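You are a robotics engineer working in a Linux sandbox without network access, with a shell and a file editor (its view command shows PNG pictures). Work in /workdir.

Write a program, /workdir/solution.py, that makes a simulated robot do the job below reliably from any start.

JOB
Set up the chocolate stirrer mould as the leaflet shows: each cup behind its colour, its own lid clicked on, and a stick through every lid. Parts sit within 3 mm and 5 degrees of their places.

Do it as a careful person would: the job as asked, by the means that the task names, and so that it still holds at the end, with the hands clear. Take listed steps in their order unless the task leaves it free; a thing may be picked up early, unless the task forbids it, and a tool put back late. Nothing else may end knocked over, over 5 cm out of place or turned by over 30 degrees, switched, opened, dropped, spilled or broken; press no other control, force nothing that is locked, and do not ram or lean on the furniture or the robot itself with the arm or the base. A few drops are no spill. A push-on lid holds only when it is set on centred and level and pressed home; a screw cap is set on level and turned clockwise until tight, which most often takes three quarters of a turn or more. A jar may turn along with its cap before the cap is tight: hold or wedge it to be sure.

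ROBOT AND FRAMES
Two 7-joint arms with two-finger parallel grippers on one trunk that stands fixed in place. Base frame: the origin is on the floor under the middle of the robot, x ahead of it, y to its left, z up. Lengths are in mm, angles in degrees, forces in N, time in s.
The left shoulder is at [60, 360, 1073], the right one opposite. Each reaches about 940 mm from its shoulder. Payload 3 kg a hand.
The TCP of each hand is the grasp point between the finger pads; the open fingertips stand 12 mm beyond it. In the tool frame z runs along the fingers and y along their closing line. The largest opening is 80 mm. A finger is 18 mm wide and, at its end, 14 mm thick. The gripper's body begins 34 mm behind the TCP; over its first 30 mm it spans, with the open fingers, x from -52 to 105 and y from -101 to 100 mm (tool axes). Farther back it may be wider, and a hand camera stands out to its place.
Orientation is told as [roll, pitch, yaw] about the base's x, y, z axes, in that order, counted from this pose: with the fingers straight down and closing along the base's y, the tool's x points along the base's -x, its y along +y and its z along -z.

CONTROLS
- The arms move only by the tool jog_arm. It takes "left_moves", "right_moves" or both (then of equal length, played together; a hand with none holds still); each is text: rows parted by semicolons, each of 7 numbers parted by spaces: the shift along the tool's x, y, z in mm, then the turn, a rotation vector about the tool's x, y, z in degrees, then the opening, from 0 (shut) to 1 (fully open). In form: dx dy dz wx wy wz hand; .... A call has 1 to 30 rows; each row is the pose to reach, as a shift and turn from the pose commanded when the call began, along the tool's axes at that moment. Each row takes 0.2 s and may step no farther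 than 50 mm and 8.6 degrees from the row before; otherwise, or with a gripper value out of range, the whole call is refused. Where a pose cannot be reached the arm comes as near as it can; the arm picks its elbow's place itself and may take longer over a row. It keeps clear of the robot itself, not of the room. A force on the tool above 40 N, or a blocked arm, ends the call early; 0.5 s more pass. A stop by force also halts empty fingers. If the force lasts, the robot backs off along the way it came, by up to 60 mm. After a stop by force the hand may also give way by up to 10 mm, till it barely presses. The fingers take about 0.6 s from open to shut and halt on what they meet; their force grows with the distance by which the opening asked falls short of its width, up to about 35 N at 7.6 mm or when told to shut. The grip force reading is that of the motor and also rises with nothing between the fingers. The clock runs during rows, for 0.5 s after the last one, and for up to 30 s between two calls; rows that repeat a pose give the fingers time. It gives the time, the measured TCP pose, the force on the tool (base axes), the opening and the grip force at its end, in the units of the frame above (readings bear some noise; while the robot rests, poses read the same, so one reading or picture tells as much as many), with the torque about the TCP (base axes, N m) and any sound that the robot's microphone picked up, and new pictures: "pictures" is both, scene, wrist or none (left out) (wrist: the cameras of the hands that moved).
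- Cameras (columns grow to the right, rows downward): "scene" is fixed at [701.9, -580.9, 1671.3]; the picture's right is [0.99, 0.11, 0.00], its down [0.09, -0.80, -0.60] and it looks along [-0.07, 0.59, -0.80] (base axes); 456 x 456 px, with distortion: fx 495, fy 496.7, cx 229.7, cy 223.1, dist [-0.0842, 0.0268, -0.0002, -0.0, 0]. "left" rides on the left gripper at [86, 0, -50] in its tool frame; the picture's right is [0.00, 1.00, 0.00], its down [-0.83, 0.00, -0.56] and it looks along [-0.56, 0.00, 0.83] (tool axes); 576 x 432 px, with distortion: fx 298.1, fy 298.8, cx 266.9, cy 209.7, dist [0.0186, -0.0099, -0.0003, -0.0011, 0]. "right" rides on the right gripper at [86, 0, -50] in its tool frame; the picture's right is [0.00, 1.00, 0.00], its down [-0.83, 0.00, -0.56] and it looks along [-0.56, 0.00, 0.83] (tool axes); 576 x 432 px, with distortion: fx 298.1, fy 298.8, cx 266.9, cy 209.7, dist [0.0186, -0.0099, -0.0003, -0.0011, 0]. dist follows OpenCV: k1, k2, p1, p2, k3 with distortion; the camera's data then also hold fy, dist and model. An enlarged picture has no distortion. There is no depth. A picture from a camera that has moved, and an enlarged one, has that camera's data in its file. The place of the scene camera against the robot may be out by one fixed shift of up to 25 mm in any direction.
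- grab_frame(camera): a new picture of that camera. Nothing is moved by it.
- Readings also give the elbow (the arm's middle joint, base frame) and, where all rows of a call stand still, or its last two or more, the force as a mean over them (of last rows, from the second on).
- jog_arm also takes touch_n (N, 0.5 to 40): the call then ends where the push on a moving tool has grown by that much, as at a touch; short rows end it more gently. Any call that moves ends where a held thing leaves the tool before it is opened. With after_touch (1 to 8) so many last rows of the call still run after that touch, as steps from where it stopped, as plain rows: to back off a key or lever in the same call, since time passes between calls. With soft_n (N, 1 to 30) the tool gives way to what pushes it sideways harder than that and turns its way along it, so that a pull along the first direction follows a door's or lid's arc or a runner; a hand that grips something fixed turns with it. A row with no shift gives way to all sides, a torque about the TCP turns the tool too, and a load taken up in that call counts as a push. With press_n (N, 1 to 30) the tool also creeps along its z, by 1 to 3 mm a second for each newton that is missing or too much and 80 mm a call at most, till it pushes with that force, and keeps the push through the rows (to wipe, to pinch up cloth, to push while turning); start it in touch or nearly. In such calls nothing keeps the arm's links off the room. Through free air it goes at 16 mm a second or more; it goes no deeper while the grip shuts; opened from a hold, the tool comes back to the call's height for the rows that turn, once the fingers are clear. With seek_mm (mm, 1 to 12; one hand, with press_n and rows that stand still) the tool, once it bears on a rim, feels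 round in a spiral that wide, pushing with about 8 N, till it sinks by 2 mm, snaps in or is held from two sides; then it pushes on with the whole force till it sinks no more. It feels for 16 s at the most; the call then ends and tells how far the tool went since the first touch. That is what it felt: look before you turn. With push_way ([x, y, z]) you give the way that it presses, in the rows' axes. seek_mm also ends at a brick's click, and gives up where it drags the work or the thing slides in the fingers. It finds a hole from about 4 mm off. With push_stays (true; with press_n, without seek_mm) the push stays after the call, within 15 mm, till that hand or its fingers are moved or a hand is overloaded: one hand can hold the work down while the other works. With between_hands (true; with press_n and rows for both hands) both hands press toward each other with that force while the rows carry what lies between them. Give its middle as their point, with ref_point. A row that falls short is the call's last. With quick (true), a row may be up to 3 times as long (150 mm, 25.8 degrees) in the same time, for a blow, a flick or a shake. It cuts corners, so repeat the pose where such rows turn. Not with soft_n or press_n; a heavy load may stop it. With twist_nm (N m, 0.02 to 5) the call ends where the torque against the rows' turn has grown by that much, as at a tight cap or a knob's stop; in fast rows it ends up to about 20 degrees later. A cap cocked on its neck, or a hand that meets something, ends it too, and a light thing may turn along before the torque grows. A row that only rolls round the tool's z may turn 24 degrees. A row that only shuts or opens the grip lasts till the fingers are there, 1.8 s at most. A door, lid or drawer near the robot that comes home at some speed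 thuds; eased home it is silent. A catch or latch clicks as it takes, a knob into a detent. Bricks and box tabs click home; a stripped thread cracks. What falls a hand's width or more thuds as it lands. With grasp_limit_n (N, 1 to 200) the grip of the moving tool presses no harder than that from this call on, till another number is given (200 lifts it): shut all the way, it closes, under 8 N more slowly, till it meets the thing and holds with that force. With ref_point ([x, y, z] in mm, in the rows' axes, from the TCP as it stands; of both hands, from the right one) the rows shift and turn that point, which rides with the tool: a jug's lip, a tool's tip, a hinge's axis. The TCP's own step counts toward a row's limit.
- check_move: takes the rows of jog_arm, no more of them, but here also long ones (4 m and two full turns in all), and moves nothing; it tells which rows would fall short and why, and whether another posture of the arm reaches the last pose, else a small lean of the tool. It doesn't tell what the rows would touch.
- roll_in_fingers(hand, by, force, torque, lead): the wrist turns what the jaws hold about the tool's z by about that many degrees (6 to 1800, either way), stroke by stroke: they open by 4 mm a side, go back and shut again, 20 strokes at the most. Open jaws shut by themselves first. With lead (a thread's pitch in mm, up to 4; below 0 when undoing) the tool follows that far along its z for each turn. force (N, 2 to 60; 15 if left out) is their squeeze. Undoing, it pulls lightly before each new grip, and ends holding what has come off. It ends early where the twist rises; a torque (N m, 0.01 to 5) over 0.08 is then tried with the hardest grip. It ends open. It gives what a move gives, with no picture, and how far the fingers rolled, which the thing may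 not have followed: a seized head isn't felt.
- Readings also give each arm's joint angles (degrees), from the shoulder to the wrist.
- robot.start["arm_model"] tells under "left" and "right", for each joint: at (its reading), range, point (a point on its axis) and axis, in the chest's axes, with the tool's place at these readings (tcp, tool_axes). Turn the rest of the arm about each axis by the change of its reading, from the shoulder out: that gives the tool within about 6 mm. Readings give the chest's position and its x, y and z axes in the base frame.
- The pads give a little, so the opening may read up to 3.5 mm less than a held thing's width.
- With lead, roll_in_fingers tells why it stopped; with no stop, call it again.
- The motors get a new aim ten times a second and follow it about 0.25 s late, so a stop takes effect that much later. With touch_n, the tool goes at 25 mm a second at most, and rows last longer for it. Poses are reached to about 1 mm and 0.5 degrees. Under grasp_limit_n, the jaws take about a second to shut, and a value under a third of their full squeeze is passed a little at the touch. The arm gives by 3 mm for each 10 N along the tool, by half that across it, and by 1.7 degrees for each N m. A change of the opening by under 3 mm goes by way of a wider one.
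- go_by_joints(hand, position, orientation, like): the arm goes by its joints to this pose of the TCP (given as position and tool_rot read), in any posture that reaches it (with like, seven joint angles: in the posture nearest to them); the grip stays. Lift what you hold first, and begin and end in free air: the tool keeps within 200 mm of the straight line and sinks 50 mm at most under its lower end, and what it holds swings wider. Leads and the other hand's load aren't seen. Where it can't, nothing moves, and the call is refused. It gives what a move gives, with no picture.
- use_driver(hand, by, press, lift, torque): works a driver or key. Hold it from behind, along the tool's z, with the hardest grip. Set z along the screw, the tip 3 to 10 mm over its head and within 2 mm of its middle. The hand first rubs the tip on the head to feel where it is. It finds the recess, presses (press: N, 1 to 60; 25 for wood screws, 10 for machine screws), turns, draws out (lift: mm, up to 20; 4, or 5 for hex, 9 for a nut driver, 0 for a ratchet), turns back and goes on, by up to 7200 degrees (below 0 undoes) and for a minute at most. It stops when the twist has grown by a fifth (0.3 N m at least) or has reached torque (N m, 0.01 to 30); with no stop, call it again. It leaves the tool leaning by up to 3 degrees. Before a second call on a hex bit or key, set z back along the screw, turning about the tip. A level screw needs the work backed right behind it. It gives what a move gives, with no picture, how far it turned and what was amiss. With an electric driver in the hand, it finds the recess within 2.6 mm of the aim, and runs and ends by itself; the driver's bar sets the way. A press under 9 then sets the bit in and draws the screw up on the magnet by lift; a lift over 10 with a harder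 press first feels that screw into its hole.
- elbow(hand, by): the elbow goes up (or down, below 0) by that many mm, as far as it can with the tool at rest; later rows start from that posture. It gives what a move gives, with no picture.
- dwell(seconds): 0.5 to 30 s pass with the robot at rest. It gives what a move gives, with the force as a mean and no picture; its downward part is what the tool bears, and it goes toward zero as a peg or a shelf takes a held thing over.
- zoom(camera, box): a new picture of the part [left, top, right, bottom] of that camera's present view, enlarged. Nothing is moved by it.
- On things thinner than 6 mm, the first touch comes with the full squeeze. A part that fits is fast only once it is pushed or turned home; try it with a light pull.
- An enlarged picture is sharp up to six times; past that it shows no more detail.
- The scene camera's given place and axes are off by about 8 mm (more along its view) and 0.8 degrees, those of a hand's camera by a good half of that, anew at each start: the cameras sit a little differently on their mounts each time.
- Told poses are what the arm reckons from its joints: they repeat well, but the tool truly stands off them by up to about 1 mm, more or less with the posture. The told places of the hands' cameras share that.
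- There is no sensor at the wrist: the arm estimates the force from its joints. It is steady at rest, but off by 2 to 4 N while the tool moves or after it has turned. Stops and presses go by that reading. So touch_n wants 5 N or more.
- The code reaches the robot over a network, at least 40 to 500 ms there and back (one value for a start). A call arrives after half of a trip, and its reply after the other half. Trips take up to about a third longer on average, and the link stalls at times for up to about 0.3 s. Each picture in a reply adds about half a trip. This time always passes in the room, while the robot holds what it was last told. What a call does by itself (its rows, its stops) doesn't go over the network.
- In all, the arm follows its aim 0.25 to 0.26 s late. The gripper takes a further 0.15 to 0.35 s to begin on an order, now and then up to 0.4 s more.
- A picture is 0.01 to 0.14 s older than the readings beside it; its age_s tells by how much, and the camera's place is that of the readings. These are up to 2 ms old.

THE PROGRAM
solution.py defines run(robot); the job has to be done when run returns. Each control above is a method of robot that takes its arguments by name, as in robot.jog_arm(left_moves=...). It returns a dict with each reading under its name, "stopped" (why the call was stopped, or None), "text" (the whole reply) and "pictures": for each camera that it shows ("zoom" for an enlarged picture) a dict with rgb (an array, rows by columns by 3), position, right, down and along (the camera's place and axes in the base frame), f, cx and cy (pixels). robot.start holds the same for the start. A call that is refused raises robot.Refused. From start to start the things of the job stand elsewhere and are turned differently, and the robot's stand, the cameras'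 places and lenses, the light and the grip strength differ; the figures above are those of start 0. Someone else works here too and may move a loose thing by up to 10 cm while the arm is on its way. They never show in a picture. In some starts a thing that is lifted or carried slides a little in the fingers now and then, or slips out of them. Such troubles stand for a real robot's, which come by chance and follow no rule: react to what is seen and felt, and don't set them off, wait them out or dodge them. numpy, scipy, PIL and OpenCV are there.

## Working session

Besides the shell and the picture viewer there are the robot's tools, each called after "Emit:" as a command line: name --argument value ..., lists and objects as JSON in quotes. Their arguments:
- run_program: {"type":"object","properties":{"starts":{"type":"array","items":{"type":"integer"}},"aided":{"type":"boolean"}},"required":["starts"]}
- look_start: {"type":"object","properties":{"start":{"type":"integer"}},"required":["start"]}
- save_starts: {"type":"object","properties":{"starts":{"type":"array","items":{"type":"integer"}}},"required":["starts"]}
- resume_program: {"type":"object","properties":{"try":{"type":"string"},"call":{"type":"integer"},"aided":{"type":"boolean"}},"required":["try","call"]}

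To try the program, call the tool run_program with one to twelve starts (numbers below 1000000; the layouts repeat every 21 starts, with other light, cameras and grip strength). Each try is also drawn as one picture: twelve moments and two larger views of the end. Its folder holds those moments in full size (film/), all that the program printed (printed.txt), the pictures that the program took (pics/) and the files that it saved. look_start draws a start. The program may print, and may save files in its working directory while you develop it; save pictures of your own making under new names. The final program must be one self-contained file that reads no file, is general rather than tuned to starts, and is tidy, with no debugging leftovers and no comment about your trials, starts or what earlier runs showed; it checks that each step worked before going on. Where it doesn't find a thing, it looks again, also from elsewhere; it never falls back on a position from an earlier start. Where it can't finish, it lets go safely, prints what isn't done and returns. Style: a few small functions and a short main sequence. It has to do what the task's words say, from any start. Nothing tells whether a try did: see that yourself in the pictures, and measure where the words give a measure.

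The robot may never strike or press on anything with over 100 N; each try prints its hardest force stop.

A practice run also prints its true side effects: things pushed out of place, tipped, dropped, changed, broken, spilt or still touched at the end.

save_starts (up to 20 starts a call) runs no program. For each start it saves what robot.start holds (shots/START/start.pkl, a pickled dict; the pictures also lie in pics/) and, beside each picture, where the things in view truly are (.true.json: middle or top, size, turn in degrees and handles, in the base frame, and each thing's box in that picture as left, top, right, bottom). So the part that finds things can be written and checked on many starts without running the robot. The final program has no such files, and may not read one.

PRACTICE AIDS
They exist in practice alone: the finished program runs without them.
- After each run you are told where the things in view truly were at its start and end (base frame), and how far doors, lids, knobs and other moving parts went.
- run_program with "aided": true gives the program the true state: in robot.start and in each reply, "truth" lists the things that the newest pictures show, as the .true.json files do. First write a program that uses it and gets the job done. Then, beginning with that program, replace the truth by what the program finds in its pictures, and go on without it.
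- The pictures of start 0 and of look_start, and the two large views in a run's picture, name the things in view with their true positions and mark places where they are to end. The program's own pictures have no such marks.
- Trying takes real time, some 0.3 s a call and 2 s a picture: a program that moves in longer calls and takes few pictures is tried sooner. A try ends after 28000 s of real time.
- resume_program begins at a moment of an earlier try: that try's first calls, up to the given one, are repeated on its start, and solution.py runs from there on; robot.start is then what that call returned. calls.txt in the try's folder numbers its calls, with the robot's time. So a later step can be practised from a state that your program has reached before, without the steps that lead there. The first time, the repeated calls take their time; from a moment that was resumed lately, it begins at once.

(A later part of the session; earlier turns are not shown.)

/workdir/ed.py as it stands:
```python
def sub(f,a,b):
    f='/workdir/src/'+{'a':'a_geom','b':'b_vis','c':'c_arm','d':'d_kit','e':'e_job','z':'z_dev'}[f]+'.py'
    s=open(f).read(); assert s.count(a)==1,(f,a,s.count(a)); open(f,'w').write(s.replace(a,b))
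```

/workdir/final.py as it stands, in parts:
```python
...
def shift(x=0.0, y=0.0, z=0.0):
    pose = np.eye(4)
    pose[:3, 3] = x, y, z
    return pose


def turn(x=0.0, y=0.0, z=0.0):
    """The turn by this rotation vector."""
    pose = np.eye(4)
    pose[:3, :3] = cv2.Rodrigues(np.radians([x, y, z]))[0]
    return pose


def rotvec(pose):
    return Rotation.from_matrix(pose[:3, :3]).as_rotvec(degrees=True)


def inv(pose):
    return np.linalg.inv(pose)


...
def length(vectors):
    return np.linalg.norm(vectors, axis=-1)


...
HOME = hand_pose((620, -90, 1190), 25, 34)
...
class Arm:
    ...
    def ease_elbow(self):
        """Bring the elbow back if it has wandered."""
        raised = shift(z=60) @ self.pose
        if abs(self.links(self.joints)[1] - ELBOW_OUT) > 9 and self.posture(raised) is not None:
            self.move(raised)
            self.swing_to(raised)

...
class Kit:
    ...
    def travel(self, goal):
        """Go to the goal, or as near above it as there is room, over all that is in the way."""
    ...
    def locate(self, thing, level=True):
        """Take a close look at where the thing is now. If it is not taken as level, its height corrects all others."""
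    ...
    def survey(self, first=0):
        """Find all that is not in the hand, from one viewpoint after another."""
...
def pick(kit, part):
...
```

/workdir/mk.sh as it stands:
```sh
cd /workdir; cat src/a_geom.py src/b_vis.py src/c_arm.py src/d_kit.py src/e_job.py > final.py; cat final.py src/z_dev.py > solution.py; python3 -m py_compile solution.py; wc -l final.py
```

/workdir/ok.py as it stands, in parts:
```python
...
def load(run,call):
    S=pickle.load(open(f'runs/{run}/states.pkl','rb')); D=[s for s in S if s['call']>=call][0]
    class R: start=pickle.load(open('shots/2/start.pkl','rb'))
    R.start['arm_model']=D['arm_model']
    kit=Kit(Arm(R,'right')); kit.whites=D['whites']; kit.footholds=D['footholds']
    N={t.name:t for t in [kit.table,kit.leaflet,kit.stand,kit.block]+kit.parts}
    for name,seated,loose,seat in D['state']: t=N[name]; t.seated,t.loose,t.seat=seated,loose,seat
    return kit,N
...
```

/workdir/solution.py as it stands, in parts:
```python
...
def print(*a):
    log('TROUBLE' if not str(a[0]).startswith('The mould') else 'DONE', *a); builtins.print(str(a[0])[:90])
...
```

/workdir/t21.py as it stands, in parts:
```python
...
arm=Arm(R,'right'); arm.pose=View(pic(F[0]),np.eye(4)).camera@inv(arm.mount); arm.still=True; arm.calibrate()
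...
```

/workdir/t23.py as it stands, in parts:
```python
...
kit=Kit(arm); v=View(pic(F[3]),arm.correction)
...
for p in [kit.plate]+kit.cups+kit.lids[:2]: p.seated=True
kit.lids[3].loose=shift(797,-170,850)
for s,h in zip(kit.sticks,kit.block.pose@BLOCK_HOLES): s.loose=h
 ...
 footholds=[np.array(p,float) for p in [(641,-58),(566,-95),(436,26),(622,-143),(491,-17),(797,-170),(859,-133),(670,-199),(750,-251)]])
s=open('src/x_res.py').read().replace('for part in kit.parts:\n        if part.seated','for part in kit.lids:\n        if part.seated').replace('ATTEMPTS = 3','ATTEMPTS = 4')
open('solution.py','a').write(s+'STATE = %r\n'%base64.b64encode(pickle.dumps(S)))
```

Emit:
resume_program --try "065_start73" --call 307

```text
start 73: the program ran to its end; ended at 1516 s after 737 calls; force stops 0; side effects: none; picture: runs/067_start73/film.png
truly, at the start (base frame, mm): mould stand middle [724.0, 11.0, 878.0], turned -53.0 degrees; four-hole plate middle [641.0, -58.0, 855.0], turned -44.0 degrees; brown mould cup middle [566.0, -95.0, 869.0], turned -38.0 degrees; wooden stirrer stick middle [514.0, 115.0, 901.0], turned -43.0 degrees; cream mould cup middle [436.0, 26.0, 869.0], turned -36.0 degrees; wooden stirrer stick middle [549.0, 82.0, 901.0], turned -43.0 degrees; orange mould cup middle [622.0, -143.0, 869.0], turned 10.0 degrees; wooden stirrer stick middle [484.0, 82.0, 901.0], turned -43.0 degrees; green mould cup middle [491.0, -17.0, 869.0], turned -50.0 degrees; wooden stirrer stick middle [519.0, 50.0, 901.0], turned -43.0 degrees; brown mould lid middle [797.0, -170.0, 857.0], turned -153.0 degrees; cream mould lid middle [859.0, -133.0, 857.0], turned -66.0 degrees; orange mould lid middle [670.0, -199.0, 857.0], turned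 -158.0 degrees; green mould lid middle [750.0, -251.0, 857.0], turned -61.0 degrees; stick block middle [517.0, 82.0, 864.0], turned -43.0 degrees; leaflet middle [836.0, 128.0, 983.0], turned -45.0 degrees
truly, at the end (base frame, mm): mould stand middle [724.0, 11.0, 878.0], turned -53.0 degrees; four-hole plate middle [723.0, 11.0, 895.0], turned -53.0 degrees; brown mould cup middle [679.0, 69.0, 889.0], turned -89.0 degrees; wooden stirrer stick middle [514.0, 115.0, 901.0], turned -43.0 degrees; cream mould cup middle [708.0, 31.0, 889.0], turned -104.0 degrees; wooden stirrer stick middle [549.0, 82.0, 901.0], turned -43.0 degrees; orange mould cup middle [737.0, -7.0, 889.0], turned -35.0 degrees; wooden stirrer stick middle [484.0, 82.0, 901.0], turned -43.0 degrees; green mould cup middle [765.0, -46.0, 889.0], turned -98.0 degrees; wooden stirrer stick middle [519.0, 50.0, 901.0], turned -43.0 degrees; brown mould lid middle [679.0, 69.0, 910.0], turned -110.0 degrees; cream mould lid middle [708.0, 31.0, 910.0], turned 60.0 degrees; orange mould lid middle [737.0, -7.0, 910.0], turned 163.0 degrees; green mould lid middle [765.0, -46.0, 910.0], turned -75.0 degrees; stick block middle [517.0, 82.0, 864.0], turned -43.0 degrees; leaflet middle [836.0, 128.0, 983.0], turned -45.0 degrees
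Setback: row 1 steps farther than a row can; nothing moved
Setback: row 1 steps farther than a row can; nothing moved
Setback: row 1 steps farther than a row can; nothing moved
```

```bash
cd /workdir; cp final.py solution.py; rm -rf old/src9; cp -r src old/src9; grep -E "^(> (survey|pick|put|set_down|press)|PLAN|TROUBLE|HOME)|snap" runs/067_start73/log.txt | cut -c1-75 | tr '\n' '|' | cut -c1-3000; echo; grep -B1 TROUBLE runs/067_start73/log.txt | grep '#' | cut -c1-170; grep -c match_askew runs/067_start73/log.txt
```

```text
> survey cpu 1|> pick cream lid cpu 70|PLAN pick cost 6 heading 23 tilt 7 roll -8 w 38.5 regrip 0 gaps [ 2.6  8.1 |TROUBLE Setback: row 1 steps farther than a row can; nothing moved|> survey cpu 79|> pick cream lid cpu 146|PLAN pick cost 6 heading 23 tilt 7 roll -7 w 38.5 regrip 0 gaps [ 3.3  8.5 |TROUBLE Setback: row 1 steps farther than a row can; nothing moved|> survey cpu 156|> pick cream lid cpu 319|PLAN pick cost 6 heading 22 tilt 7 roll -7 w 38.5 regrip 0 gaps [ 4.9 10.3 |TROUBLE Setback: row 1 steps farther than a row can; nothing moved|> survey cpu 330|> pick cream lid cpu 445|PLAN pick cost 100 heading 8 tilt 0 roll 0 w 38.6 regrip 1 gaps [0.7 5.3 6.|> set_down cpu 452|PLAN set_down none|PLAN set_down none|PLAN set_down none|PLAN set_down cost 0 heading 24 tilt 26 roll -0 w 38.5 regrip 0 gaps [ 1. 1|> survey cpu 452|> pick cream lid cpu 457|PLAN pick cost 5 heading -100 tilt -25 roll 0 w 38.6 regrip 1 gaps [ 1.4  9|> set_down cpu 458|PLAN set_down none|PLAN set_down none|PLAN set_down cost 3 heading -5 tilt 85 roll -0 w 38.5 regrip 0 gaps [ 1. 1|> survey cpu 460|> pick cream lid cpu 465|PLAN pick cost 3 heading 27 tilt 20 roll 0 w 38.5 regrip 0 gaps [ 7.6 12.  |> put cpu 470|   #679 jog t 1428.2 [711.0, 29.3, 925.2] [0.1, 19.9, 153.7]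 F [-0.6, 0.1, |HOME cream lid [-0.  0.  0.] lean 0.0|HOME cream lid [-0.  0.  0.] lean 0.0|HOME cream lid [-0.  0.  0.] lean 0.0|> press_home cream lid cpu 471|HOME cream lid [0.1 1.  0. ] lean 0.0|> pick brown lid cpu 472|PLAN pick cost 2 heading 27 tilt 20 roll 0 w 38.5 regrip 0 gaps [ 7.6  9.2 |> put cpu 477|   #720 jog t 1489.2 [680.0, 69.1, 925.2] [0.6, 20.2, -100.8] F [-2.1, 3.1,|HOME brown lid [ 0.4 -0.4  0. ] lean 0.0|HOME brown lid [ 0.4 -0.4  0. ] lean 0.0|HOME brown lid [ 0.4 -0.4  0. ] lean 0.0|HOME brown lid [ 0.4 -0.4  0. ] lean 0.0|HOME brown lid [ 0.4 -0.4  0. ] lean 0.0|> press_home brown lid cpu 479|HOME brown lid [ 0.  -0.6  0. ] lean 0.0|

   #136 jog t 611.2 [792.7, -180.7, 1065.4] [-7.3, -5.9, -165.5] F [-1.4, 2.2, -2.3] op 48.2 q [0, 62, 45, 28, -31, 102, -174]  
   #271 jog t 781.0 [789.9, -180.4, 1149.2] [-7.3, 1.2, -162.0] F [-2.5, 2.6, -2.3] op 48.2 q [-3, 58, 53, 28, -37, 102, -176]  
   #459 jog t 1093.3 [806.8, -172.9, 1138.9] [-68.7, 84.9, 131.3] F [-1.2, 0.3, -0.6] op 48.2 q [-50, 99, 100, 99, -163, 31, -111]  
35
```

```bash
cd /workdir; grep -E "match_askew|^table|leaflet" runs/067_start73/log.txt | awk '!/match_askew/ || /su (0\.(6[5-9]|[7-9])|1)/' | cut -c1-165 | head -24; grep -B4 -m1 TROUBLE runs/067_start73/log.txt | cut -c1-260; grep -E "^   #(12[0-9]|13[0-5]) " runs/067_start73/log.txt | cut -c1-150 | tail -3
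```

```text
    match_askew v83 LID [ 823.7 -164.1  849.8] d [ 3.2 -1.5 -6.9] lean 26.1 su 0.90/0.88 n12
table 850.0
   [('stand', [721, 9, 850]), ('leaflet', [764, 58, 850]), ('cream lid', [824, -164, 850]), ('brown lid', [794, -172, 850]), ('stick for the green lid', [518, 47, 85
    match_askew v93 LID [ 833.3 -163.3  869. ] d [ 8.1  1.3 19.2] lean 153.7 su 0.88/0.74 n12
    match_askew v170 LID [ 823.1 -164.   850.5] d [ 2.8 -1.3 -6.2] lean 26.0 su 0.91/0.88 n12
table 850.0
   [('stand', [721, 9, 850]), ('leaflet', [764, 59, 850]), ('cream lid', [823, -164, 851]), ('brown lid', [795, -171, 850]), ('stick for the green lid', [518, 48, 85
    match_askew v180 LID [ 833.4 -163.4  869.3] d [ 8.3  1.  18.8] lean 153.7 su 0.87/0.76 n12
    match_askew v284 LID [ 822.8 -163.9  852.1] d [-2.7 -1.7 10.1] lean 26.3 su 0.90/0.90 n12
table 850.0
   [('stand', [720, 9, 850]), ('leaflet', [766, 57, 850]), ('cream lid', [823, -164, 852]), ('brown lid', [795, -171, 850]), ('stick for the green lid', [519, 47, 85
    match_askew v294 LID [ 833.3 -163.4  869.3] d [ 7.5  1.1 17.2] lean 154.4 su 0.90/0.68 n12
    match_askew v371 LID [ 833.4 -164.   866.5] d [23.4 -7.1 -7.2] lean 154.3 su 0.71/0.36 n12
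table 850.0
   [('stand', [720, 10, 850]), ('leaflet', [764, 59, 850]), ('cream lid', [833, -164, 867]), ('brown lid', [795, -171, 850]), ('stick for the green lid', [519, 47, 8
    match_askew v381 LID [ 833.  -163.5  869.3] d [ 1.1 -0.1  2.8] lean 154.9 su 0.90/0.90 n12
    match_askew v383 LID [ 833.4 -163.5  869.1] d [-0.1 -0.  -0.2] lean 153.3 su 0.89/0.88 n12
table 850.0
   [('stand', [721, 9, 850]), ('leaflet', [764, 59, 850]), ('cream lid', [643, -62, 863]), ('brown lid', [795, -172, 850]), ('stick for the green lid', [518, 48, 856
table 850.0
   [('stand', [721, 9, 850]), ('leaflet', [764, 59, 850]), ('cream lid', [615, -90, 850]), ('brown lid', [795, -172, 850]), ('stick for the green lid', [518, 48, 856
   #130 jog t 599.6 [745.4, -172.4, 928.6] [-7.6, 6.5, -157.9] F [-1.3, 0.5, -1.3] op 49.6 q [-32, 54, 60, 90, -43, 58, -166]  
   #133 jog t 602.8 [791.0, -180.8, 929.4] [-7.4, 6.8, -158.7] F [-2.7, 0.9, -2.4] op 48.2 q [-25, 59, 57, 76, -43, 62, -170]  
    match_askew v93 LID [ 833.3 -163.3  869. ] d [ 8.1  1.3 19.2] lean 153.7 su 0.88/0.74 n12
   #136 jog t 611.2 [792.7, -180.7, 1065.4] [-7.3, -5.9, -165.5] F [-1.4, 2.2, -2.3] op 48.2 q [0, 62, 45, 28, -31, 102, -174]  
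TROUBLE Setback: row 1 steps farther than a row can; nothing moved
   #129 jog t 597.2 [790.4, -180.5, 928.5] [-7.6, 6.6, -158.3] F [-1.7, 1.2, -2.5] op 49.6 q [-26, 59, 58, 76, -44, 63, -170]  
   #130 jog t 599.6 [745.4, -172.4, 928.6] [-7.6, 6.5, -157.9] F [-1.3, 0.5, -1.3] op 49.6 q [-32, 54, 60, 90, -43, 58, -166]  
   #133 jog t 602.8 [791.0, -180.8, 929.4] [-7.4, 6.8, -158.7] F [-2.7, 0.9, -2.4] op 48.2 q [-25, 59, 57, 76, -43, 62, -170]  
```

```bash
cd /workdir; python3 - <<'EOF'
from ed import sub
sub('e','''def pick(kit, part):
''','''def pick(kit, part):
    """Take the part, unless a closer look shows that it lies otherwise than the hold was chosen for."""
''')
sub('e','''    arm.ease_elbow()
    arm.asked_opening = option.opening
''','''
    def as_planned():
        return part.askew == askew and length(rotvec(inv(option.tool) @ part.pose @ hold)) < 20

    arm.ease_elbow()
    arm.asked_opening = option.opening
''')
sub('e','''    if part.askew and not askew:
        return pick(kit, part)
    kit.travel(shift(z=top + 9) @ part.pose @ hold)
    kit.locate(part, level=part is not kit.plate)
''','''    if as_planned():
        kit.travel(shift(z=top + 9) @ part.pose @ hold)
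        kit.locate(part, level=part is not kit.plate)
    if not as_planned():
        return
''')
sub('e','''    for _ in range(5):
        if kit.held is None and not''','''    for _ in range(7):
        if kit.held is None and not''')
EOF
sh mk.sh; awk 'length>120' final.py
python3 - <<'EOF'
s=open('/workdir/t23.py').read()
s=s.replace("kit.lids[3].loose=shift(797,-170,850)","kit.lids[3].loose=shift(795,-171,850); kit.stand.loose=shift(721,9,850)@turn(z=-53); kit.lids[2].loose=pickle.load(open('runs/067_start73/views.pkl','rb'))[83]['fits'][0][2]")
s=s.replace(".replace('ATTEMPTS = 3','ATTEMPTS = 4')",".replace('ATTEMPTS = 3','ATTEMPTS = 1').replace('try: kit.survey()','try: N[\"cream lid\"].askew = True; kit.travel(HOME)')")
open('/workdir/t24.py','w').write(s)
EOF
python3 t24.py
```

```text
1350 final.py
[763.8  58.1 850. ] [191.8 178.2 163.5]
```

Emit:
resume_program --try "065_start73" --call 307

```text
start 73: the program ran to its end; ended at 724 s after 188 calls; force stops 0; side effects: none; picture: runs/068_start73/film.png
truly, at the start (base frame, mm): mould stand middle [724.0, 11.0, 878.0], turned -53.0 degrees; four-hole plate middle [641.0, -58.0, 855.0], turned -44.0 degrees; brown mould cup middle [566.0, -95.0, 869.0], turned -38.0 degrees; wooden stirrer stick middle [514.0, 115.0, 901.0], turned -43.0 degrees; cream mould cup middle [436.0, 26.0, 869.0], turned -36.0 degrees; wooden stirrer stick middle [549.0, 82.0, 901.0], turned -43.0 degrees; orange mould cup middle [622.0, -143.0, 869.0], turned 10.0 degrees; wooden stirrer stick middle [484.0, 82.0, 901.0], turned -43.0 degrees; green mould cup middle [491.0, -17.0, 869.0], turned -50.0 degrees; wooden stirrer stick middle [519.0, 50.0, 901.0], turned -43.0 degrees; brown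 mould lid middle [797.0, -170.0, 857.0], turned -153.0 degrees; cream mould lid middle [859.0, -133.0, 857.0], turned -66.0 degrees; orange mould lid middle [670.0, -199.0, 857.0], turned -158.0 degrees; green mould lid middle [750.0, -251.0, 857.0], turned -61.0 degrees; stick block middle [517.0, 82.0, 864.0], turned -43.0 degrees; leaflet middle [836.0, 128.0, 983.0], turned -45.0 degrees
truly, at the end (base frame, mm): mould stand middle [724.0, 11.0, 878.0], turned -53.0 degrees; four-hole plate middle [724.0, 12.0, 895.0], turned -54.0 degrees; brown mould cup middle [680.0, 69.0, 889.0], turned -88.0 degrees; wooden stirrer stick middle [514.0, 115.0, 901.0], turned -43.0 degrees; cream mould cup middle [709.0, 32.0, 889.0], turned -107.0 degrees; wooden stirrer stick middle [549.0, 82.0, 901.0], turned -43.0 degrees; orange mould cup middle [738.0, -7.0, 889.0], turned -35.0 degrees; wooden stirrer stick middle [484.0, 82.0, 901.0], turned -43.0 degrees; green mould cup middle [766.0, -46.0, 889.0], turned -98.0 degrees; wooden stirrer stick middle [519.0, 50.0, 901.0], turned -43.0 degrees; brown mould lid middle [680.0, 69.0, 910.0], turned -102.0 degrees; cream mould lid middle [709.0, 32.0, 910.0], turned 46.0 degrees; orange mould lid middle [738.0, -7.0, 910.0], turned 163.0 degrees; green mould lid middle [766.0, -46.0, 910.0], turned -75.0 degrees; stick block middle [517.0, 82.0, 864.0], turned -43.0 degrees; leaflet middle [836.0, 128.0, 983.0], turned -45.0 degrees
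```

```bash
cd /workdir; cp final.py solution.py; rm -rf old/src9; cp -r src old/src9; d=$(ls -d runs/*_start73 | tail -1); grep -E "^(> (survey|pick|put|set_down|press)|PLAN pick|TROUBLE)|match_askew" $d/log.txt | cut -c1-95
```

```text
> pick cream lid cpu 1
PLAN pick cost 6 heading 23 tilt 7 roll -8 w 38.5 regrip 0 gaps [ 2.6  8.1 12. ]
    match_askew v2 LID [ 833.3 -163.4  869.3] d [ 8.6  1.2 19.5] lean 153.6 su 0.87/0.77 n12
> pick cream lid cpu 9
PLAN pick cost 64 heading 7 tilt 0 roll 0 w 38.6 regrip 1 gaps [3.6 7.  8.2]
    match_askew v4 LID [ 833.1 -163.4  869.4] d [0.3 0.1 0.1] lean 154.9 su 0.89/0.89 n12
    match_askew v6 LID [ 833.8 -163.6  869.9] d [0.7 0.1 0.5] lean 153.4 su 0.86/0.86 n12
> set_down cpu 16
> survey cpu 16
> pick cream lid cpu 22
PLAN pick cost 6 heading -100 tilt -25 roll 0 w 38.6 regrip 1 gaps [ 1.4 12.  12. ]
> set_down cpu 22
> survey cpu 24
> pick cream lid cpu 28
PLAN pick cost 3 heading 27 tilt 20 roll 0 w 38.5 regrip 0 gaps [ 7.6 12.  12. ]
> put cpu 34
> press_home cream lid cpu 35
> pick brown lid cpu 36
PLAN pick cost 2 heading 27 tilt 20 roll 0 w 38.5 regrip 0 gaps [ 7.6  9.1 10.9]
> put cpu 41
> press_home brown lid cpu 42
```

Emit:
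run_program --starts '[85,86,87,88,89,90,91,92,93,101,102]'

```text
start 85: the program ran to its end; ended at 699 s after 507 calls; force stops 0; side effects: none; picture: runs/069_start85/film.png
truly, at the start (base frame, mm): mould stand middle [725.0, -6.0, 878.0], turned -45.0 degrees; four-hole plate middle [653.0, -54.0, 855.0], turned -45.0 degrees; brown mould cup middle [557.0, -94.0, 869.0], turned 75.0 degrees; wooden stirrer stick middle [581.0, 156.0, 901.0], turned -40.0 degrees; cream mould cup middle [488.0, 84.0, 869.0], turned -32.0 degrees; wooden stirrer stick middle [618.0, 125.0, 901.0], turned -40.0 degrees; orange mould cup middle [616.0, -148.0, 869.0], turned -165.0 degrees; wooden stirrer stick middle [552.0, 123.0, 901.0], turned -40.0 degrees; green mould cup middle [471.0, 8.0, 869.0], turned -41.0 degrees; wooden stirrer stick middle [589.0, 92.0, 901.0], turned -40.0 degrees; brown mould lid middle [790.0, -178.0, 857.0], turned -22.0 degrees; cream mould lid middle [867.0, -156.0, 857.0], turned -51.0 degrees; orange mould lid middle [681.0, -184.0, 857.0], turned -11.0 degrees; green mould lid middle [760.0, -250.0, 857.0], turned 97.0 degrees; leaflet middle [812.0, 140.0, 983.0], turned -44.0 degrees; stick block middle [585.0, 124.0, 864.0], turned -40.0 degrees
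truly, at the end (base frame, mm): mould stand middle [725.0, -6.0, 878.0], turned -45.0 degrees; four-hole plate middle [724.0, -5.0, 895.0], turned -45.0 degrees; brown mould cup middle [674.0, 47.0, 889.0], turned 32.0 degrees; wooden stirrer stick middle [775.0, -56.0, 919.0], turned -59.0 degrees; cream mould cup middle [708.0, 13.0, 889.0], turned -89.0 degrees; wooden stirrer stick middle [707.0, 13.0, 919.0], turned -51.0 degrees; orange mould cup middle [741.0, -21.0, 889.0], turned 158.0 degrees; wooden stirrer stick middle [741.0, -21.0, 919.0], turned -56.0 degrees; green mould cup middle [775.0, -56.0, 889.0], turned -81.0 degrees; wooden stirrer stick middle [673.0, 47.0, 919.0], turned -48.0 degrees; brown mould lid middle [674.0, 47.0, 910.0], turned -62.0 degrees; cream mould lid middle [708.0, 13.0, 910.0], turned -64.0 degrees; orange mould lid middle [741.0, -21.0, 910.0], turned -44.0 degrees; green mould lid middle [775.0, -56.0, 910.0], turned 93.0 degrees; leaflet middle [812.0, 140.0, 983.0], turned -44.0 degrees; stick block middle [585.0, 124.0, 864.0], turned -40.0 degrees
The mould is set up.

start 86: the program ran to its end; ended at 763 s after 567 calls; force stops 0; side effects: none; picture: runs/069_start86/film.png
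truly, at the start (base frame, mm): mould stand middle [680.0, -19.0, 878.0], turned -39.0 degrees; four-hole plate middle [617.0, -90.0, 855.0], turned -45.0 degrees; brown mould cup middle [533.0, -106.0, 869.0], turned -37.0 degrees; wooden stirrer stick middle [493.0, 130.0, 901.0], turned -44.0 degrees; cream mould cup middle [441.0, 41.0, 869.0], turned -53.0 degrees; wooden stirrer stick middle [528.0, 97.0, 901.0], turned -44.0 degrees; orange mould cup middle [593.0, -165.0, 869.0], turned 152.0 degrees; wooden stirrer stick middle [463.0, 98.0, 901.0], turned -44.0 degrees; green mould cup middle [437.0, -50.0, 869.0], turned -45.0 degrees; wooden stirrer stick middle [497.0, 65.0, 901.0], turned -44.0 degrees; brown mould lid middle [747.0, -227.0, 857.0], turned -50.0 degrees; cream mould lid middle [830.0, -200.0, 857.0], turned -35.0 degrees; orange mould lid middle [632.0, -233.0, 857.0], turned -47.0 degrees; green mould lid middle [685.0, -292.0, 857.0], turned -137.0 degrees; stick block middle [495.0, 97.0, 864.0], turned -44.0 degrees; leaflet middle [805.0, 85.0, 983.0], turned -44.0 degrees
truly, at the end (base frame, mm): mould stand middle [680.0, -19.0, 878.0], turned -39.0 degrees; four-hole plate middle [681.0, -19.0, 895.0], turned -39.0 degrees; brown mould cup middle [626.0, 27.0, 889.0], turned -73.0 degrees; wooden stirrer stick middle [737.0, -64.0, 919.0], turned -69.0 degrees; cream mould cup middle [663.0, -3.0, 889.0], turned -108.0 degrees; wooden stirrer stick middle [663.0, -3.0, 919.0], turned -57.0 degrees; orange mould cup middle [701.0, -33.0, 889.0], turned 123.0 degrees; wooden stirrer stick middle [701.0, -33.0, 919.0], turned -66.0 degrees; green mould cup middle [737.0, -64.0, 889.0], turned -79.0 degrees; wooden stirrer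 stick middle [626.0, 28.0, 919.0], turned -44.0 degrees; brown mould lid middle [626.0, 27.0, 910.0], turned -72.0 degrees; cream mould lid middle [663.0, -3.0, 910.0], turned -57.0 degrees; orange mould lid middle [701.0, -33.0, 910.0], turned -70.0 degrees; green mould lid middle [737.0, -64.0, 910.0], turned -146.0 degrees; leaflet middle [805.0, 85.0, 983.0], turned -44.0 degrees; stick block middle [495.0, 97.0, 864.0], turned -44.0 degrees
Setback: stopped in row 8 (right hand): the held thing left the tool; the commanded pose is now the measured one
The mould is set up.

start 87: the program ran to its end; ended at 823 s after 526 calls; force stops 0; side effects: none; picture: runs/069_start87/film.png
truly, at the start (base frame, mm): mould stand middle [757.0, 43.0, 878.0], turned -49.0 degrees; four-hole plate middle [688.0, -19.0, 855.0], turned -45.0 degrees; brown mould cup middle [579.0, -57.0, 869.0], turned -46.0 degrees; wooden stirrer stick middle [608.0, 205.0, 901.0], turned -34.0 degrees; cream mould cup middle [467.0, 63.0, 869.0], turned -42.0 degrees; wooden stirrer stick middle [648.0, 178.0, 901.0], turned -34.0 degrees; orange mould cup middle [665.0, -96.0, 869.0], turned -111.0 degrees; wooden stirrer stick middle [584.0, 168.0, 901.0], turned -34.0 degrees; green mould cup middle [550.0, 122.0, 869.0], turned -33.0 degrees; wooden stirrer stick middle [624.0, 142.0, 901.0], turned -34.0 degrees; brown mould lid middle [899.0, -142.0, 857.0], turned -42.0 degrees; cream mould lid middle [812.0, -131.0, 857.0], turned -83.0 degrees; orange mould lid middle [733.0, -156.0, 857.0], turned -39.0 degrees; green mould lid middle [777.0, -225.0, 857.0], turned -30.0 degrees; stick block middle [616.0, 173.0, 864.0], turned -34.0 degrees
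truly, at the end (base frame, mm): mould stand middle [757.0, 43.0, 878.0], turned -49.0 degrees; four-hole plate middle [758.0, 43.0, 895.0], turned -49.0 degrees; brown mould cup middle [711.0, 97.0, 889.0], turned -95.0 degrees; wooden stirrer stick middle [805.0, -12.0, 919.0], turned -54.0 degrees; cream mould cup middle [743.0, 62.0, 889.0], turned -108.0 degrees; wooden stirrer stick middle [743.0, 62.0, 919.0], turned -44.0 degrees; orange mould cup middle [775.0, 25.0, 889.0], turned -154.0 degrees; wooden stirrer stick middle [775.0, 25.0, 919.0], turned -49.0 degrees; green mould cup middle [806.0, -12.0, 889.0], turned -79.0 degrees; wooden stirrer stick middle [711.0, 97.0, 919.0], turned -41.0 degrees; brown mould lid middle [711.0, 97.0, 910.0], turned -77.0 degrees; cream mould lid middle [743.0, 62.0, 910.0], turned -122.0 degrees; orange mould lid middle [775.0, 25.0, 910.0], turned -76.0 degrees; green mould lid middle [806.0, -12.0, 910.0], turned -41.0 degrees; stick block middle [616.0, 173.0, 864.0], turned -34.0 degrees; leaflet middle [882.0, 145.0, 983.0], turned -46.0 degrees
The mould is set up.

start 88: the program ran to its end; ended at 733 s after 510 calls; force stops 0; side effects: none; picture: runs/069_start88/film.png
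truly, at the start (base frame, mm): mould stand middle [707.0, 12.0, 878.0], turned -48.0 degrees; four-hole plate middle [653.0, -54.0, 855.0], turned -45.0 degrees; brown mould cup middle [560.0, -83.0, 869.0], turned -62.0 degrees; wooden stirrer stick middle [561.0, 159.0, 901.0], turned -51.0 degrees; cream mould cup middle [490.0, 71.0, 869.0], turned -19.0 degrees; wooden stirrer stick middle [591.0, 122.0, 901.0], turned -51.0 degrees; orange mould cup middle [599.0, -143.0, 869.0], turned -53.0 degrees; wooden stirrer stick middle [527.0, 132.0, 901.0], turned -51.0 degrees; green mould cup middle [511.0, -6.0, 869.0], turned -38.0 degrees; wooden stirrer stick middle [557.0, 94.0, 901.0], turned -51.0 degrees; brown mould lid middle [793.0, -214.0, 857.0], turned -47.0 degrees; cream mould lid middle [835.0, -131.0, 857.0], turned -33.0 degrees; orange mould lid middle [670.0, -155.0, 857.0], turned -43.0 degrees; green mould lid middle [698.0, -219.0, 857.0], turned -16.0 degrees; stick block middle [559.0, 127.0, 864.0], turned -51.0 degrees; leaflet middle [833.0, 115.0, 983.0], turned -46.0 degrees
truly, at the end (base frame, mm): mould stand middle [707.0, 12.0, 878.0], turned -48.0 degrees; four-hole plate middle [707.0, 13.0, 895.0], turned -48.0 degrees; brown mould cup middle [659.0, 67.0, 889.0], turned -115.0 degrees; wooden stirrer stick middle [755.0, -40.0, 919.0], turned -75.0 degrees; cream mould cup middle [691.0, 31.0, 889.0], turned -84.0 degrees; wooden stirrer stick middle [691.0, 31.0, 919.0], turned -60.0 degrees; orange mould cup middle [723.0, -4.0, 889.0], turned -93.0 degrees; wooden stirrer stick middle [723.0, -4.0, 919.0], turned -72.0 degrees; green mould cup middle [755.0, -40.0, 889.0], turned -81.0 degrees; wooden stirrer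 stick middle [659.0, 67.0, 919.0], turned -57.0 degrees; brown mould lid middle [659.0, 67.0, 910.0], turned -79.0 degrees; cream mould lid middle [691.0, 31.0, 910.0], turned -43.0 degrees; orange mould lid middle [723.0, -4.0, 910.0], turned -99.0 degrees; green mould lid middle [755.0, -40.0, 910.0], turned -26.0 degrees; leaflet middle [833.0, 115.0, 983.0], turned -46.0 degrees; stick block middle [559.0, 127.0, 864.0], turned -51.0 degrees
Setback: stopped in row 10 (right hand): the held thing left the tool; the commanded pose is now the measured one
The mould is set up.

start 89: the program ran to its end; ended at 696 s after 542 calls; force stops 0; side effects: none; picture: runs/069_start89/film.png
truly, at the start (base frame, mm): mould stand middle [766.0, -21.0, 878.0], turned -43.0 degrees; four-hole plate middle [689.0, -78.0, 855.0], turned 141.0 degrees; brown mould cup middle [606.0, -107.0, 869.0], turned -49.0 degrees; wooden stirrer stick middle [607.0, 140.0, 901.0], turned -44.0 degrees; cream mould cup middle [567.0, 43.0, 869.0], turned 140.0 degrees; wooden stirrer stick middle [642.0, 107.0, 901.0], turned -44.0 degrees; orange mould cup middle [650.0, -180.0, 869.0], turned -44.0 degrees; wooden stirrer stick middle [577.0, 109.0, 901.0], turned -44.0 degrees; green mould cup middle [502.0, 20.0, 869.0], turned -55.0 degrees; wooden stirrer stick middle [611.0, 75.0, 901.0], turned -44.0 degrees; brown mould lid middle [842.0, -225.0, 857.0], turned -43.0 degrees; cream mould lid middle [901.0, -132.0, 857.0], turned -45.0 degrees; orange mould lid middle [719.0, -230.0, 857.0], turned 129.0 degrees; green mould lid middle [775.0, -301.0, 857.0], turned -84.0 degrees; stick block middle [609.0, 108.0, 864.0], turned -44.0 degrees
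truly, at the end (base frame, mm): mould stand middle [766.0, -21.0, 878.0], turned -43.0 degrees; four-hole plate middle [766.0, -21.0, 895.0], turned 137.0 degrees; brown mould cup middle [714.0, 29.0, 889.0], turned -86.0 degrees; wooden stirrer stick middle [819.0, -71.0, 919.0], turned -68.0 degrees; cream mould cup middle [748.0, -4.0, 889.0], turned 88.0 degrees; wooden stirrer stick middle [748.0, -4.0, 919.0], turned -58.0 degrees; orange mould cup middle [784.0, -37.0, 889.0], turned -75.0 degrees; wooden stirrer stick middle [783.0, -38.0, 919.0], turned -61.0 degrees; green mould cup middle [818.0, -71.0, 889.0], turned -96.0 degrees; wooden stirrer stick middle [714.0, 28.0, 919.0], turned -50.0 degrees; brown mould lid middle [714.0, 29.0, 910.0], turned -65.0 degrees; cream mould lid middle [748.0, -4.0, 910.0], turned -65.0 degrees; orange mould lid middle [784.0, -37.0, 910.0], turned 104.0 degrees; green mould lid middle [818.0, -71.0, 910.0], turned -82.0 degrees; stick block middle [609.0, 108.0, 864.0], turned -44.0 degrees; leaflet middle [871.0, 93.0, 983.0], turned -45.0 degrees
The mould is set up.

start 90: the program ran to its end; ended at 710 s after 533 calls; force stops 0; side effects: none; picture: runs/069_start90/film.png
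truly, at the start (base frame, mm): mould stand middle [681.0, -16.0, 878.0], turned -40.0 degrees; four-hole plate middle [639.0, -99.0, 855.0], turned -44.0 degrees; brown mould cup middle [523.0, -139.0, 869.0], turned -42.0 degrees; wooden stirrer stick middle [512.0, 110.0, 901.0], turned -70.0 degrees; cream mould cup middle [412.0, 40.0, 869.0], turned -45.0 degrees; wooden stirrer stick middle [528.0, 64.0, 901.0], turned -70.0 degrees; orange mould cup middle [576.0, -177.0, 869.0], turned -39.0 degrees; wooden stirrer stick middle [470.0, 95.0, 901.0], turned -70.0 degrees; green mould cup middle [482.0, -91.0, 869.0], turned -53.0 degrees; wooden stirrer stick middle [487.0, 50.0, 901.0], turned -70.0 degrees; brown mould lid middle [763.0, -232.0, 857.0], turned -55.0 degrees; cream mould lid middle [832.0, -142.0, 857.0], turned -13.0 degrees; orange mould lid middle [653.0, -234.0, 857.0], turned 44.0 degrees; green mould lid middle [695.0, -282.0, 857.0], turned -46.0 degrees; stick block middle [499.0, 80.0, 864.0], turned -70.0 degrees; leaflet middle [792.0, 94.0, 983.0], turned -45.0 degrees
truly, at the end (base frame, mm): mould stand middle [681.0, -16.0, 878.0], turned -40.0 degrees; four-hole plate middle [681.0, -16.0, 895.0], turned -40.0 degrees; brown mould cup middle [627.0, 31.0, 889.0], turned -77.0 degrees; wooden stirrer stick middle [700.0, -31.0, 919.0], turned -89.0 degrees; cream mould cup middle [664.0, -1.0, 889.0], turned -103.0 degrees; wooden stirrer stick middle [627.0, 30.0, 919.0], turned -76.0 degrees; orange mould cup middle [700.0, -31.0, 889.0], turned -67.0 degrees; wooden stirrer stick middle [663.0, -1.0, 919.0], turned -86.0 degrees; green mould cup middle [737.0, -63.0, 889.0], turned -48.0 degrees; wooden stirrer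 stick middle [737.0, -63.0, 919.0], turned -92.0 degrees; brown mould lid middle [627.0, 31.0, 910.0], turned -78.0 degrees; cream mould lid middle [664.0, -1.0, 910.0], turned -40.0 degrees; orange mould lid middle [700.0, -31.0, 910.0], turned 17.0 degrees; green mould lid middle [737.0, -63.0, 910.0], turned -42.0 degrees; leaflet middle [792.0, 94.0, 983.0], turned -45.0 degrees; stick block middle [499.0, 80.0, 864.0], turned -70.0 degrees
Setback: the plate is not where it was expected
The mould is set up.

start 91: the program ran to its end; ended at 811 s after 566 calls; force stops 0; side effects: none; picture: runs/069_start91/film.png
truly, at the start (base frame, mm): mould stand middle [753.0, -5.0, 878.0], turned -47.0 degrees; four-hole plate middle [666.0, -46.0, 855.0], turned -43.0 degrees; brown mould cup middle [583.0, -77.0, 869.0], turned -44.0 degrees; wooden stirrer stick middle [601.0, 171.0, 901.0], turned -61.0 degrees; cream mould cup middle [467.0, 34.0, 869.0], turned -107.0 degrees; wooden stirrer stick middle [624.0, 129.0, 901.0], turned -61.0 degrees; orange mould cup middle [640.0, -126.0, 869.0], turned -48.0 degrees; wooden stirrer stick middle [562.0, 149.0, 901.0], turned -61.0 degrees; green mould cup middle [523.0, -18.0, 869.0], turned -29.0 degrees; wooden stirrer stick middle [586.0, 107.0, 901.0], turned -61.0 degrees; brown mould lid middle [793.0, -180.0, 857.0], turned -51.0 degrees; cream mould lid middle [899.0, -123.0, 857.0], turned -38.0 degrees; orange mould lid middle [686.0, -174.0, 857.0], turned -49.0 degrees; green mould lid middle [745.0, -272.0, 857.0], turned 168.0 degrees; stick block middle [593.0, 139.0, 864.0], turned -61.0 degrees; leaflet middle [816.0, 148.0, 983.0], turned -46.0 degrees
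truly, at the end (base frame, mm): mould stand middle [753.0, -5.0, 878.0], turned -47.0 degrees; four-hole plate middle [754.0, -4.0, 895.0], turned -47.0 degrees; brown mould cup middle [704.0, 49.0, 889.0], turned -96.0 degrees; wooden stirrer stick middle [805.0, -57.0, 919.0], turned -82.0 degrees; cream mould cup middle [738.0, 13.0, 889.0], turned -171.0 degrees; wooden stirrer stick middle [738.0, 13.0, 919.0], turned -74.0 degrees; orange mould cup middle [771.0, -22.0, 889.0], turned -89.0 degrees; wooden stirrer stick middle [771.0, -22.0, 919.0], turned -79.0 degrees; green mould cup middle [804.0, -57.0, 889.0], turned -65.0 degrees; wooden stirrer stick middle [704.0, 49.0, 919.0], turned -71.0 degrees; brown mould lid middle [704.0, 49.0, 910.0], turned -90.0 degrees; cream mould lid middle [738.0, 13.0, 910.0], turned -65.0 degrees; orange mould lid middle [771.0, -22.0, 910.0], turned -84.0 degrees; green mould lid middle [804.0, -57.0, 910.0], turned 167.0 degrees; leaflet middle [816.0, 148.0, 983.0], turned -46.0 degrees; stick block middle [593.0, 139.0, 864.0], turned -60.0 degrees
The mould is set up.

start 92: the program ran to its end; ended at 903 s after 523 calls; force stops 0; side effects: none; picture: runs/069_start92/film.png
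truly, at the start (base frame, mm): mould stand middle [763.0, 17.0, 878.0], turned -48.0 degrees; four-hole plate middle [688.0, -19.0, 855.0], turned -45.0 degrees; brown mould cup middle [609.0, -41.0, 869.0], turned 140.0 degrees; wooden stirrer stick middle [586.0, 196.0, 901.0], turned -42.0 degrees; cream mould cup middle [521.0, 112.0, 869.0], turned -42.0 degrees; wooden stirrer stick middle [622.0, 164.0, 901.0], turned -42.0 degrees; orange mould cup middle [662.0, -117.0, 869.0], turned -55.0 degrees; wooden stirrer stick middle [557.0, 163.0, 901.0], turned -42.0 degrees; green mould cup middle [556.0, 4.0, 869.0], turned -172.0 degrees; wooden stirrer stick middle [593.0, 131.0, 901.0], turned -42.0 degrees; brown mould lid middle [847.0, -178.0, 857.0], turned -37.0 degrees; cream mould lid middle [912.0, -121.0, 857.0], turned -48.0 degrees; orange mould lid middle [722.0, -169.0, 857.0], turned 102.0 degrees; green mould lid middle [777.0, -228.0, 857.0], turned -109.0 degrees; stick block middle [589.0, 163.0, 864.0], turned -42.0 degrees; leaflet middle [841.0, 158.0, 983.0], turned -43.0 degrees
truly, at the end (base frame, mm): mould stand middle [763.0, 17.0, 878.0], turned -48.0 degrees; four-hole plate middle [763.0, 18.0, 895.0], turned -48.0 degrees; brown mould cup middle [714.0, 72.0, 889.0], turned 90.0 degrees; wooden stirrer stick middle [811.0, -34.0, 919.0], turned -63.0 degrees; cream mould cup middle [747.0, 36.0, 889.0], turned -103.0 degrees; wooden stirrer stick middle [747.0, 37.0, 919.0], turned -53.0 degrees; orange mould cup middle [779.0, 1.0, 889.0], turned -94.0 degrees; wooden stirrer stick middle [779.0, 1.0, 919.0], turned -60.0 degrees; green mould cup middle [811.0, -34.0, 889.0], turned 147.0 degrees; wooden stirrer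 stick middle [714.0, 73.0, 919.0], turned -50.0 degrees; brown mould lid middle [714.0, 72.0, 910.0], turned -78.0 degrees; cream mould lid middle [747.0, 36.0, 910.0], turned -52.0 degrees; orange mould lid middle [779.0, 1.0, 910.0], turned 69.0 degrees; green mould lid middle [811.0, -34.0, 910.0], turned -116.0 degrees; stick block middle [589.0, 163.0, 864.0], turned -42.0 degrees; leaflet middle [841.0, 158.0, 983.0], turned -43.0 degrees
The mould is set up.

start 93: the program ran to its end; ended at 871 s after 624 calls; force stops 0; side effects: none; picture: runs/069_start93/film.png
truly, at the start (base frame, mm): mould stand middle [733.0, -68.0, 878.0], turned -55.0 degrees; four-hole plate middle [653.0, -125.0, 855.0], turned -45.0 degrees; brown mould cup middle [563.0, -169.0, 869.0], turned -35.0 degrees; wooden stirrer stick middle [522.0, 36.0, 901.0], turned -37.0 degrees; cream mould cup middle [435.0, -36.0, 869.0], turned -64.0 degrees; wooden stirrer stick middle [561.0, 7.0, 901.0], turned -37.0 degrees; orange mould cup middle [607.0, -215.0, 869.0], turned -43.0 degrees; wooden stirrer stick middle [496.0, 1.0, 901.0], turned -37.0 degrees; green mould cup middle [492.0, -83.0, 869.0], turned -59.0 degrees; wooden stirrer stick middle [534.0, -28.0, 901.0], turned -37.0 degrees; brown mould lid middle [814.0, -258.0, 857.0], turned 145.0 degrees; cream mould lid middle [890.0, -220.0, 857.0], turned -37.0 degrees; orange mould lid middle [652.0, -257.0, 857.0], turned -46.0 degrees; green mould lid middle [723.0, -284.0, 857.0], turned -154.0 degrees; stick block middle [528.0, 4.0, 864.0], turned -37.0 degrees; leaflet middle [836.0, 58.0, 983.0], turned -45.0 degrees
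truly, at the end (base frame, mm): mould stand middle [733.0, -68.0, 878.0], turned -55.0 degrees; four-hole plate middle [734.0, -68.0, 895.0], turned -54.0 degrees; brown mould cup middle [693.0, -9.0, 889.0], turned -79.0 degrees; wooden stirrer stick middle [776.0, -125.0, 919.0], turned -61.0 degrees; cream mould cup middle [720.0, -48.0, 889.0], turned -128.0 degrees; wooden stirrer stick middle [720.0, -48.0, 919.0], turned -46.0 degrees; orange mould cup middle [748.0, -86.0, 889.0], turned -66.0 degrees; wooden stirrer stick middle [748.0, -86.0, 919.0], turned -57.0 degrees; green mould cup middle [776.0, -126.0, 889.0], turned -104.0 degrees; wooden stirrer stick middle [693.0, -9.0, 919.0], turned -43.0 degrees; brown mould lid middle [693.0, -9.0, 910.0], turned 88.0 degrees; cream mould lid middle [720.0, -48.0, 910.0], turned -66.0 degrees; orange mould lid middle [748.0, -86.0, 910.0], turned -89.0 degrees; green mould lid middle [776.0, -126.0, 910.0], turned -161.0 degrees; stick block middle [528.0, 4.0, 864.0], turned -37.0 degrees; leaflet middle [836.0, 58.0, 983.0], turned -45.0 degrees
Setback: stopped in row 11 (right hand): the held thing left the tool; the commanded pose is now the measured one
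Setback: the orange cup has slipped in the fingers
Setback: the orange lid is not where it was expected
The mould is set up.

start 101: the program ran to its end; ended at 663 s after 512 calls; force stops 0; side effects: none; picture: runs/069_start101/film.png
truly, at the start (base frame, mm): mould stand middle [773.0, 48.0, 878.0], turned -43.0 degrees; four-hole plate middle [675.0, 4.0, 855.0], turned -47.0 degrees; brown mould cup middle [600.0, -23.0, 869.0], turned -49.0 degrees; wooden stirrer stick middle [600.0, 222.0, 901.0], turned -49.0 degrees; cream mould cup middle [510.0, 83.0, 869.0], turned -71.0 degrees; wooden stirrer stick middle [632.0, 186.0, 901.0], turned -49.0 degrees; orange mould cup middle [647.0, -95.0, 869.0], turned -49.0 degrees; wooden stirrer stick middle [567.0, 193.0, 901.0], turned -49.0 degrees; green mould cup middle [546.0, 26.0, 869.0], turned -41.0 degrees; wooden stirrer stick middle [599.0, 157.0, 901.0], turned -49.0 degrees; brown mould lid middle [804.0, -160.0, 857.0], turned 130.0 degrees; cream mould lid middle [878.0, -104.0, 857.0], turned -162.0 degrees; orange mould lid middle [691.0, -167.0, 857.0], turned -126.0 degrees; green mould lid middle [758.0, -212.0, 857.0], turned -50.0 degrees; stick block middle [600.0, 189.0, 864.0], turned -49.0 degrees; leaflet middle [871.0, 164.0, 983.0], turned -45.0 degrees
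truly, at the end (base frame, mm): mould stand middle [773.0, 48.0, 878.0], turned -43.0 degrees; four-hole plate middle [773.0, 48.0, 895.0], turned -42.0 degrees; brown mould cup middle [720.0, 97.0, 889.0], turned -94.0 degrees; wooden stirrer stick middle [826.0, -1.0, 919.0], turned -72.0 degrees; cream mould cup middle [756.0, 65.0, 889.0], turned -124.0 degrees; wooden stirrer stick middle [756.0, 64.0, 919.0], turned -64.0 degrees; orange mould cup middle [791.0, 33.0, 889.0], turned -85.0 degrees; wooden stirrer stick middle [791.0, 33.0, 919.0], turned -67.0 degrees; green mould cup middle [826.0, -1.0, 889.0], turned -69.0 degrees; wooden stirrer stick middle [720.0, 97.0, 919.0], turned -58.0 degrees; brown mould lid middle [720.0, 97.0, 910.0], turned 100.0 degrees; cream mould lid middle [756.0, 65.0, 910.0], turned 150.0 degrees; orange mould lid middle [791.0, 33.0, 910.0], turned -157.0 degrees; green mould lid middle [826.0, -1.0, 910.0], turned -58.0 degrees; stick block middle [600.0, 189.0, 864.0], turned -49.0 degrees; leaflet middle [871.0, 164.0, 983.0], turned -45.0 degrees
The mould is set up.

start 102: the program ran to its end; ended at 727 s after 518 calls; force stops 0; side effects: none; picture: runs/069_start102/film.png
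truly, at the start (base frame, mm): mould stand middle [793.0, 77.0, 878.0], turned -50.0 degrees; four-hole plate middle [723.0, 16.0, 855.0], turned -45.0 degrees; brown mould cup middle [642.0, -13.0, 869.0], turned -57.0 degrees; wooden stirrer stick middle [596.0, 199.0, 901.0], turned -17.0 degrees; cream mould cup middle [530.0, 128.0, 869.0], turned -35.0 degrees; wooden stirrer stick middle [642.0, 185.0, 901.0], turned -17.0 degrees; orange mould cup middle [705.0, -71.0, 869.0], turned 89.0 degrees; wooden stirrer stick middle [583.0, 157.0, 901.0], turned -17.0 degrees; green mould cup middle [573.0, 69.0, 869.0], turned -41.0 degrees; wooden stirrer stick middle [629.0, 143.0, 901.0], turned -17.0 degrees; brown mould lid middle [821.0, -107.0, 857.0], turned -56.0 degrees; cream mould lid middle [916.0, -74.0, 857.0], turned -16.0 degrees; orange mould lid middle [744.0, -136.0, 857.0], turned 109.0 degrees; green mould lid middle [834.0, -189.0, 857.0], turned -43.0 degrees; stick block middle [612.0, 171.0, 864.0], turned -17.0 degrees; leaflet middle [908.0, 180.0, 983.0], turned -45.0 degrees
truly, at the end (base frame, mm): mould stand middle [793.0, 77.0, 878.0], turned -50.0 degrees; four-hole plate middle [793.0, 77.0, 895.0], turned -49.0 degrees; brown mould cup middle [746.0, 132.0, 889.0], turned -100.0 degrees; wooden stirrer stick middle [840.0, 22.0, 919.0], turned -37.0 degrees; cream mould cup middle [777.0, 97.0, 889.0], turned -93.0 degrees; wooden stirrer stick middle [777.0, 96.0, 919.0], turned -28.0 degrees; orange mould cup middle [808.0, 59.0, 889.0], turned 52.0 degrees; wooden stirrer stick middle [809.0, 59.0, 919.0], turned -31.0 degrees; green mould cup middle [840.0, 23.0, 889.0], turned -79.0 degrees; wooden stirrer stick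 middle [746.0, 133.0, 919.0], turned -23.0 degrees; brown mould lid middle [746.0, 132.0, 910.0], turned -87.0 degrees; cream mould lid middle [777.0, 97.0, 910.0], turned -87.0 degrees; orange mould lid middle [808.0, 59.0, 910.0], turned 81.0 degrees; green mould lid middle [840.0, 23.0, 910.0], turned -55.0 degrees; stick block middle [612.0, 171.0, 864.0], turned -17.0 degrees
The mould is set up.
```

```bash
cd /workdir; cmp solution.py final.py && cmp solution.py runs/069_start85/solution.py && echo "same as tried"; grep -nE "truth|pickle|open\(|TODO" solution.py; python3 - <<'EOF'
import numpy as np,glob,cv2
D={85:((725,-6),-45,(724,-5),[(674,47),(708,13),(741,-21),(775,-56)],[(673,47),(707,13),(741,-21),(775,-56)]),
86:((680,-19),-39,(681,-19),[(626,27),(663,-3),(701,-33),(737,-64)],[(626,28),(663,-3),(701,-33),(737,-64)]),
87:((757,43),-49,(758,43),[(711,97),(743,62),(775,25),(806,-12)],[(711,97),(743,62),(775,25),(805,-12)]),
88:((707,12),-48,(707,13),[(659,67),(691,31),(723,-4),(755,-40)],[(659,67),(691,31),(723,-4),(755,-40)]),
89:((766,-21),-43,(766,-21),[(714,29),(748,-4),(784,-37),(818,-71)],[(714,28),(748,-4),(783,-38),(819,-71)]),
90:((681,-16),-40,(681,-16),[(627,31),(664,-1),(700,-31),(737,-63)],[(627,30),(663,-1),(700,-31),(737,-63)]),
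91:((753,-5),-47,(754,-4),[(704,49),(738,13),(771,-22),(804,-57)],[(704,49),(738,13),(771,-22),(805,-57)]),
92:((763,17),-48,(763,18),[(714,72),(747,36),(779,1),(811,-34)],[(714,73),(747,37),(779,1),(811,-34)]),
93:((733,-68),-55,(734,-68),[(693,-9),(720,-48),(748,-86),(776,-126)],[(693,-9),(720,-48),(748,-86),(776,-125)]),
101:((773,48),-43,(773,48),[(720,97),(756,65),(791,33),(826,-1)],[(720,97),(756,64),(791,33),(826,-1)]),
102:((793,77),-50,(793,77),[(746,132),(777,97),(808,59),(840,23)],[(746,133),(777,96),(809,59),(840,22)])}
ims=[]
for k,(s,y,p,c,st) in D.items():
    u=np.array([np.cos(np.radians(y)),np.sin(np.radians(y))]); seats=np.array(s)+np.outer((-72,-24,24,72),u)
    print(k,'plate %.1f'%np.hypot(*np.subtract(p,s)),'cups/lids %.1f'%np.hypot(*(c-seats).T).max(),'sticks %.1f'%np.hypot(*(st-seats).T).max())
    f=sorted(glob.glob(f'runs/069_start{k}/pics/*.png'))[-9]
    im=cv2.resize(cv2.imread(f),(360,270)); cv2.putText(im,str(k),(8,28),0,0.9,(0,0,255),2); ims.append(im)
ims.append(cv2.resize(cv2.imread(sorted(glob.glob('runs/069_start93/film/*.png'))[-1]),(360,270)))
cv2.imwrite('pics/end069.png',np.vstack([np.hstack(ims[i:i+4]) for i in (0,4,8)]))
EOF
```

```text
same as tried
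85 plate 1.4 cups/lids 2.2 sticks 2.4
86 plate 1.0 cups/lids 2.6 sticks 2.6
87 plate 1.0 cups/lids 2.3 sticks 2.3
88 plate 1.0 cups/lids 1.8 sticks 1.8
89 plate 0.0 cups/lids 1.1 sticks 1.0
90 plate 0.0 cups/lids 1.4 sticks 1.2
91 plate 1.4 cups/lids 2.0 sticks 3.0
92 plate 1.0 cups/lids 2.5 sticks 2.6
93 plate 1.0 cups/lids 2.1 sticks 2.6
101 plate 0.0 cups/lids 1.4 sticks 1.4
102 plate 0.0 cups/lids 1.7 sticks 1.1
```

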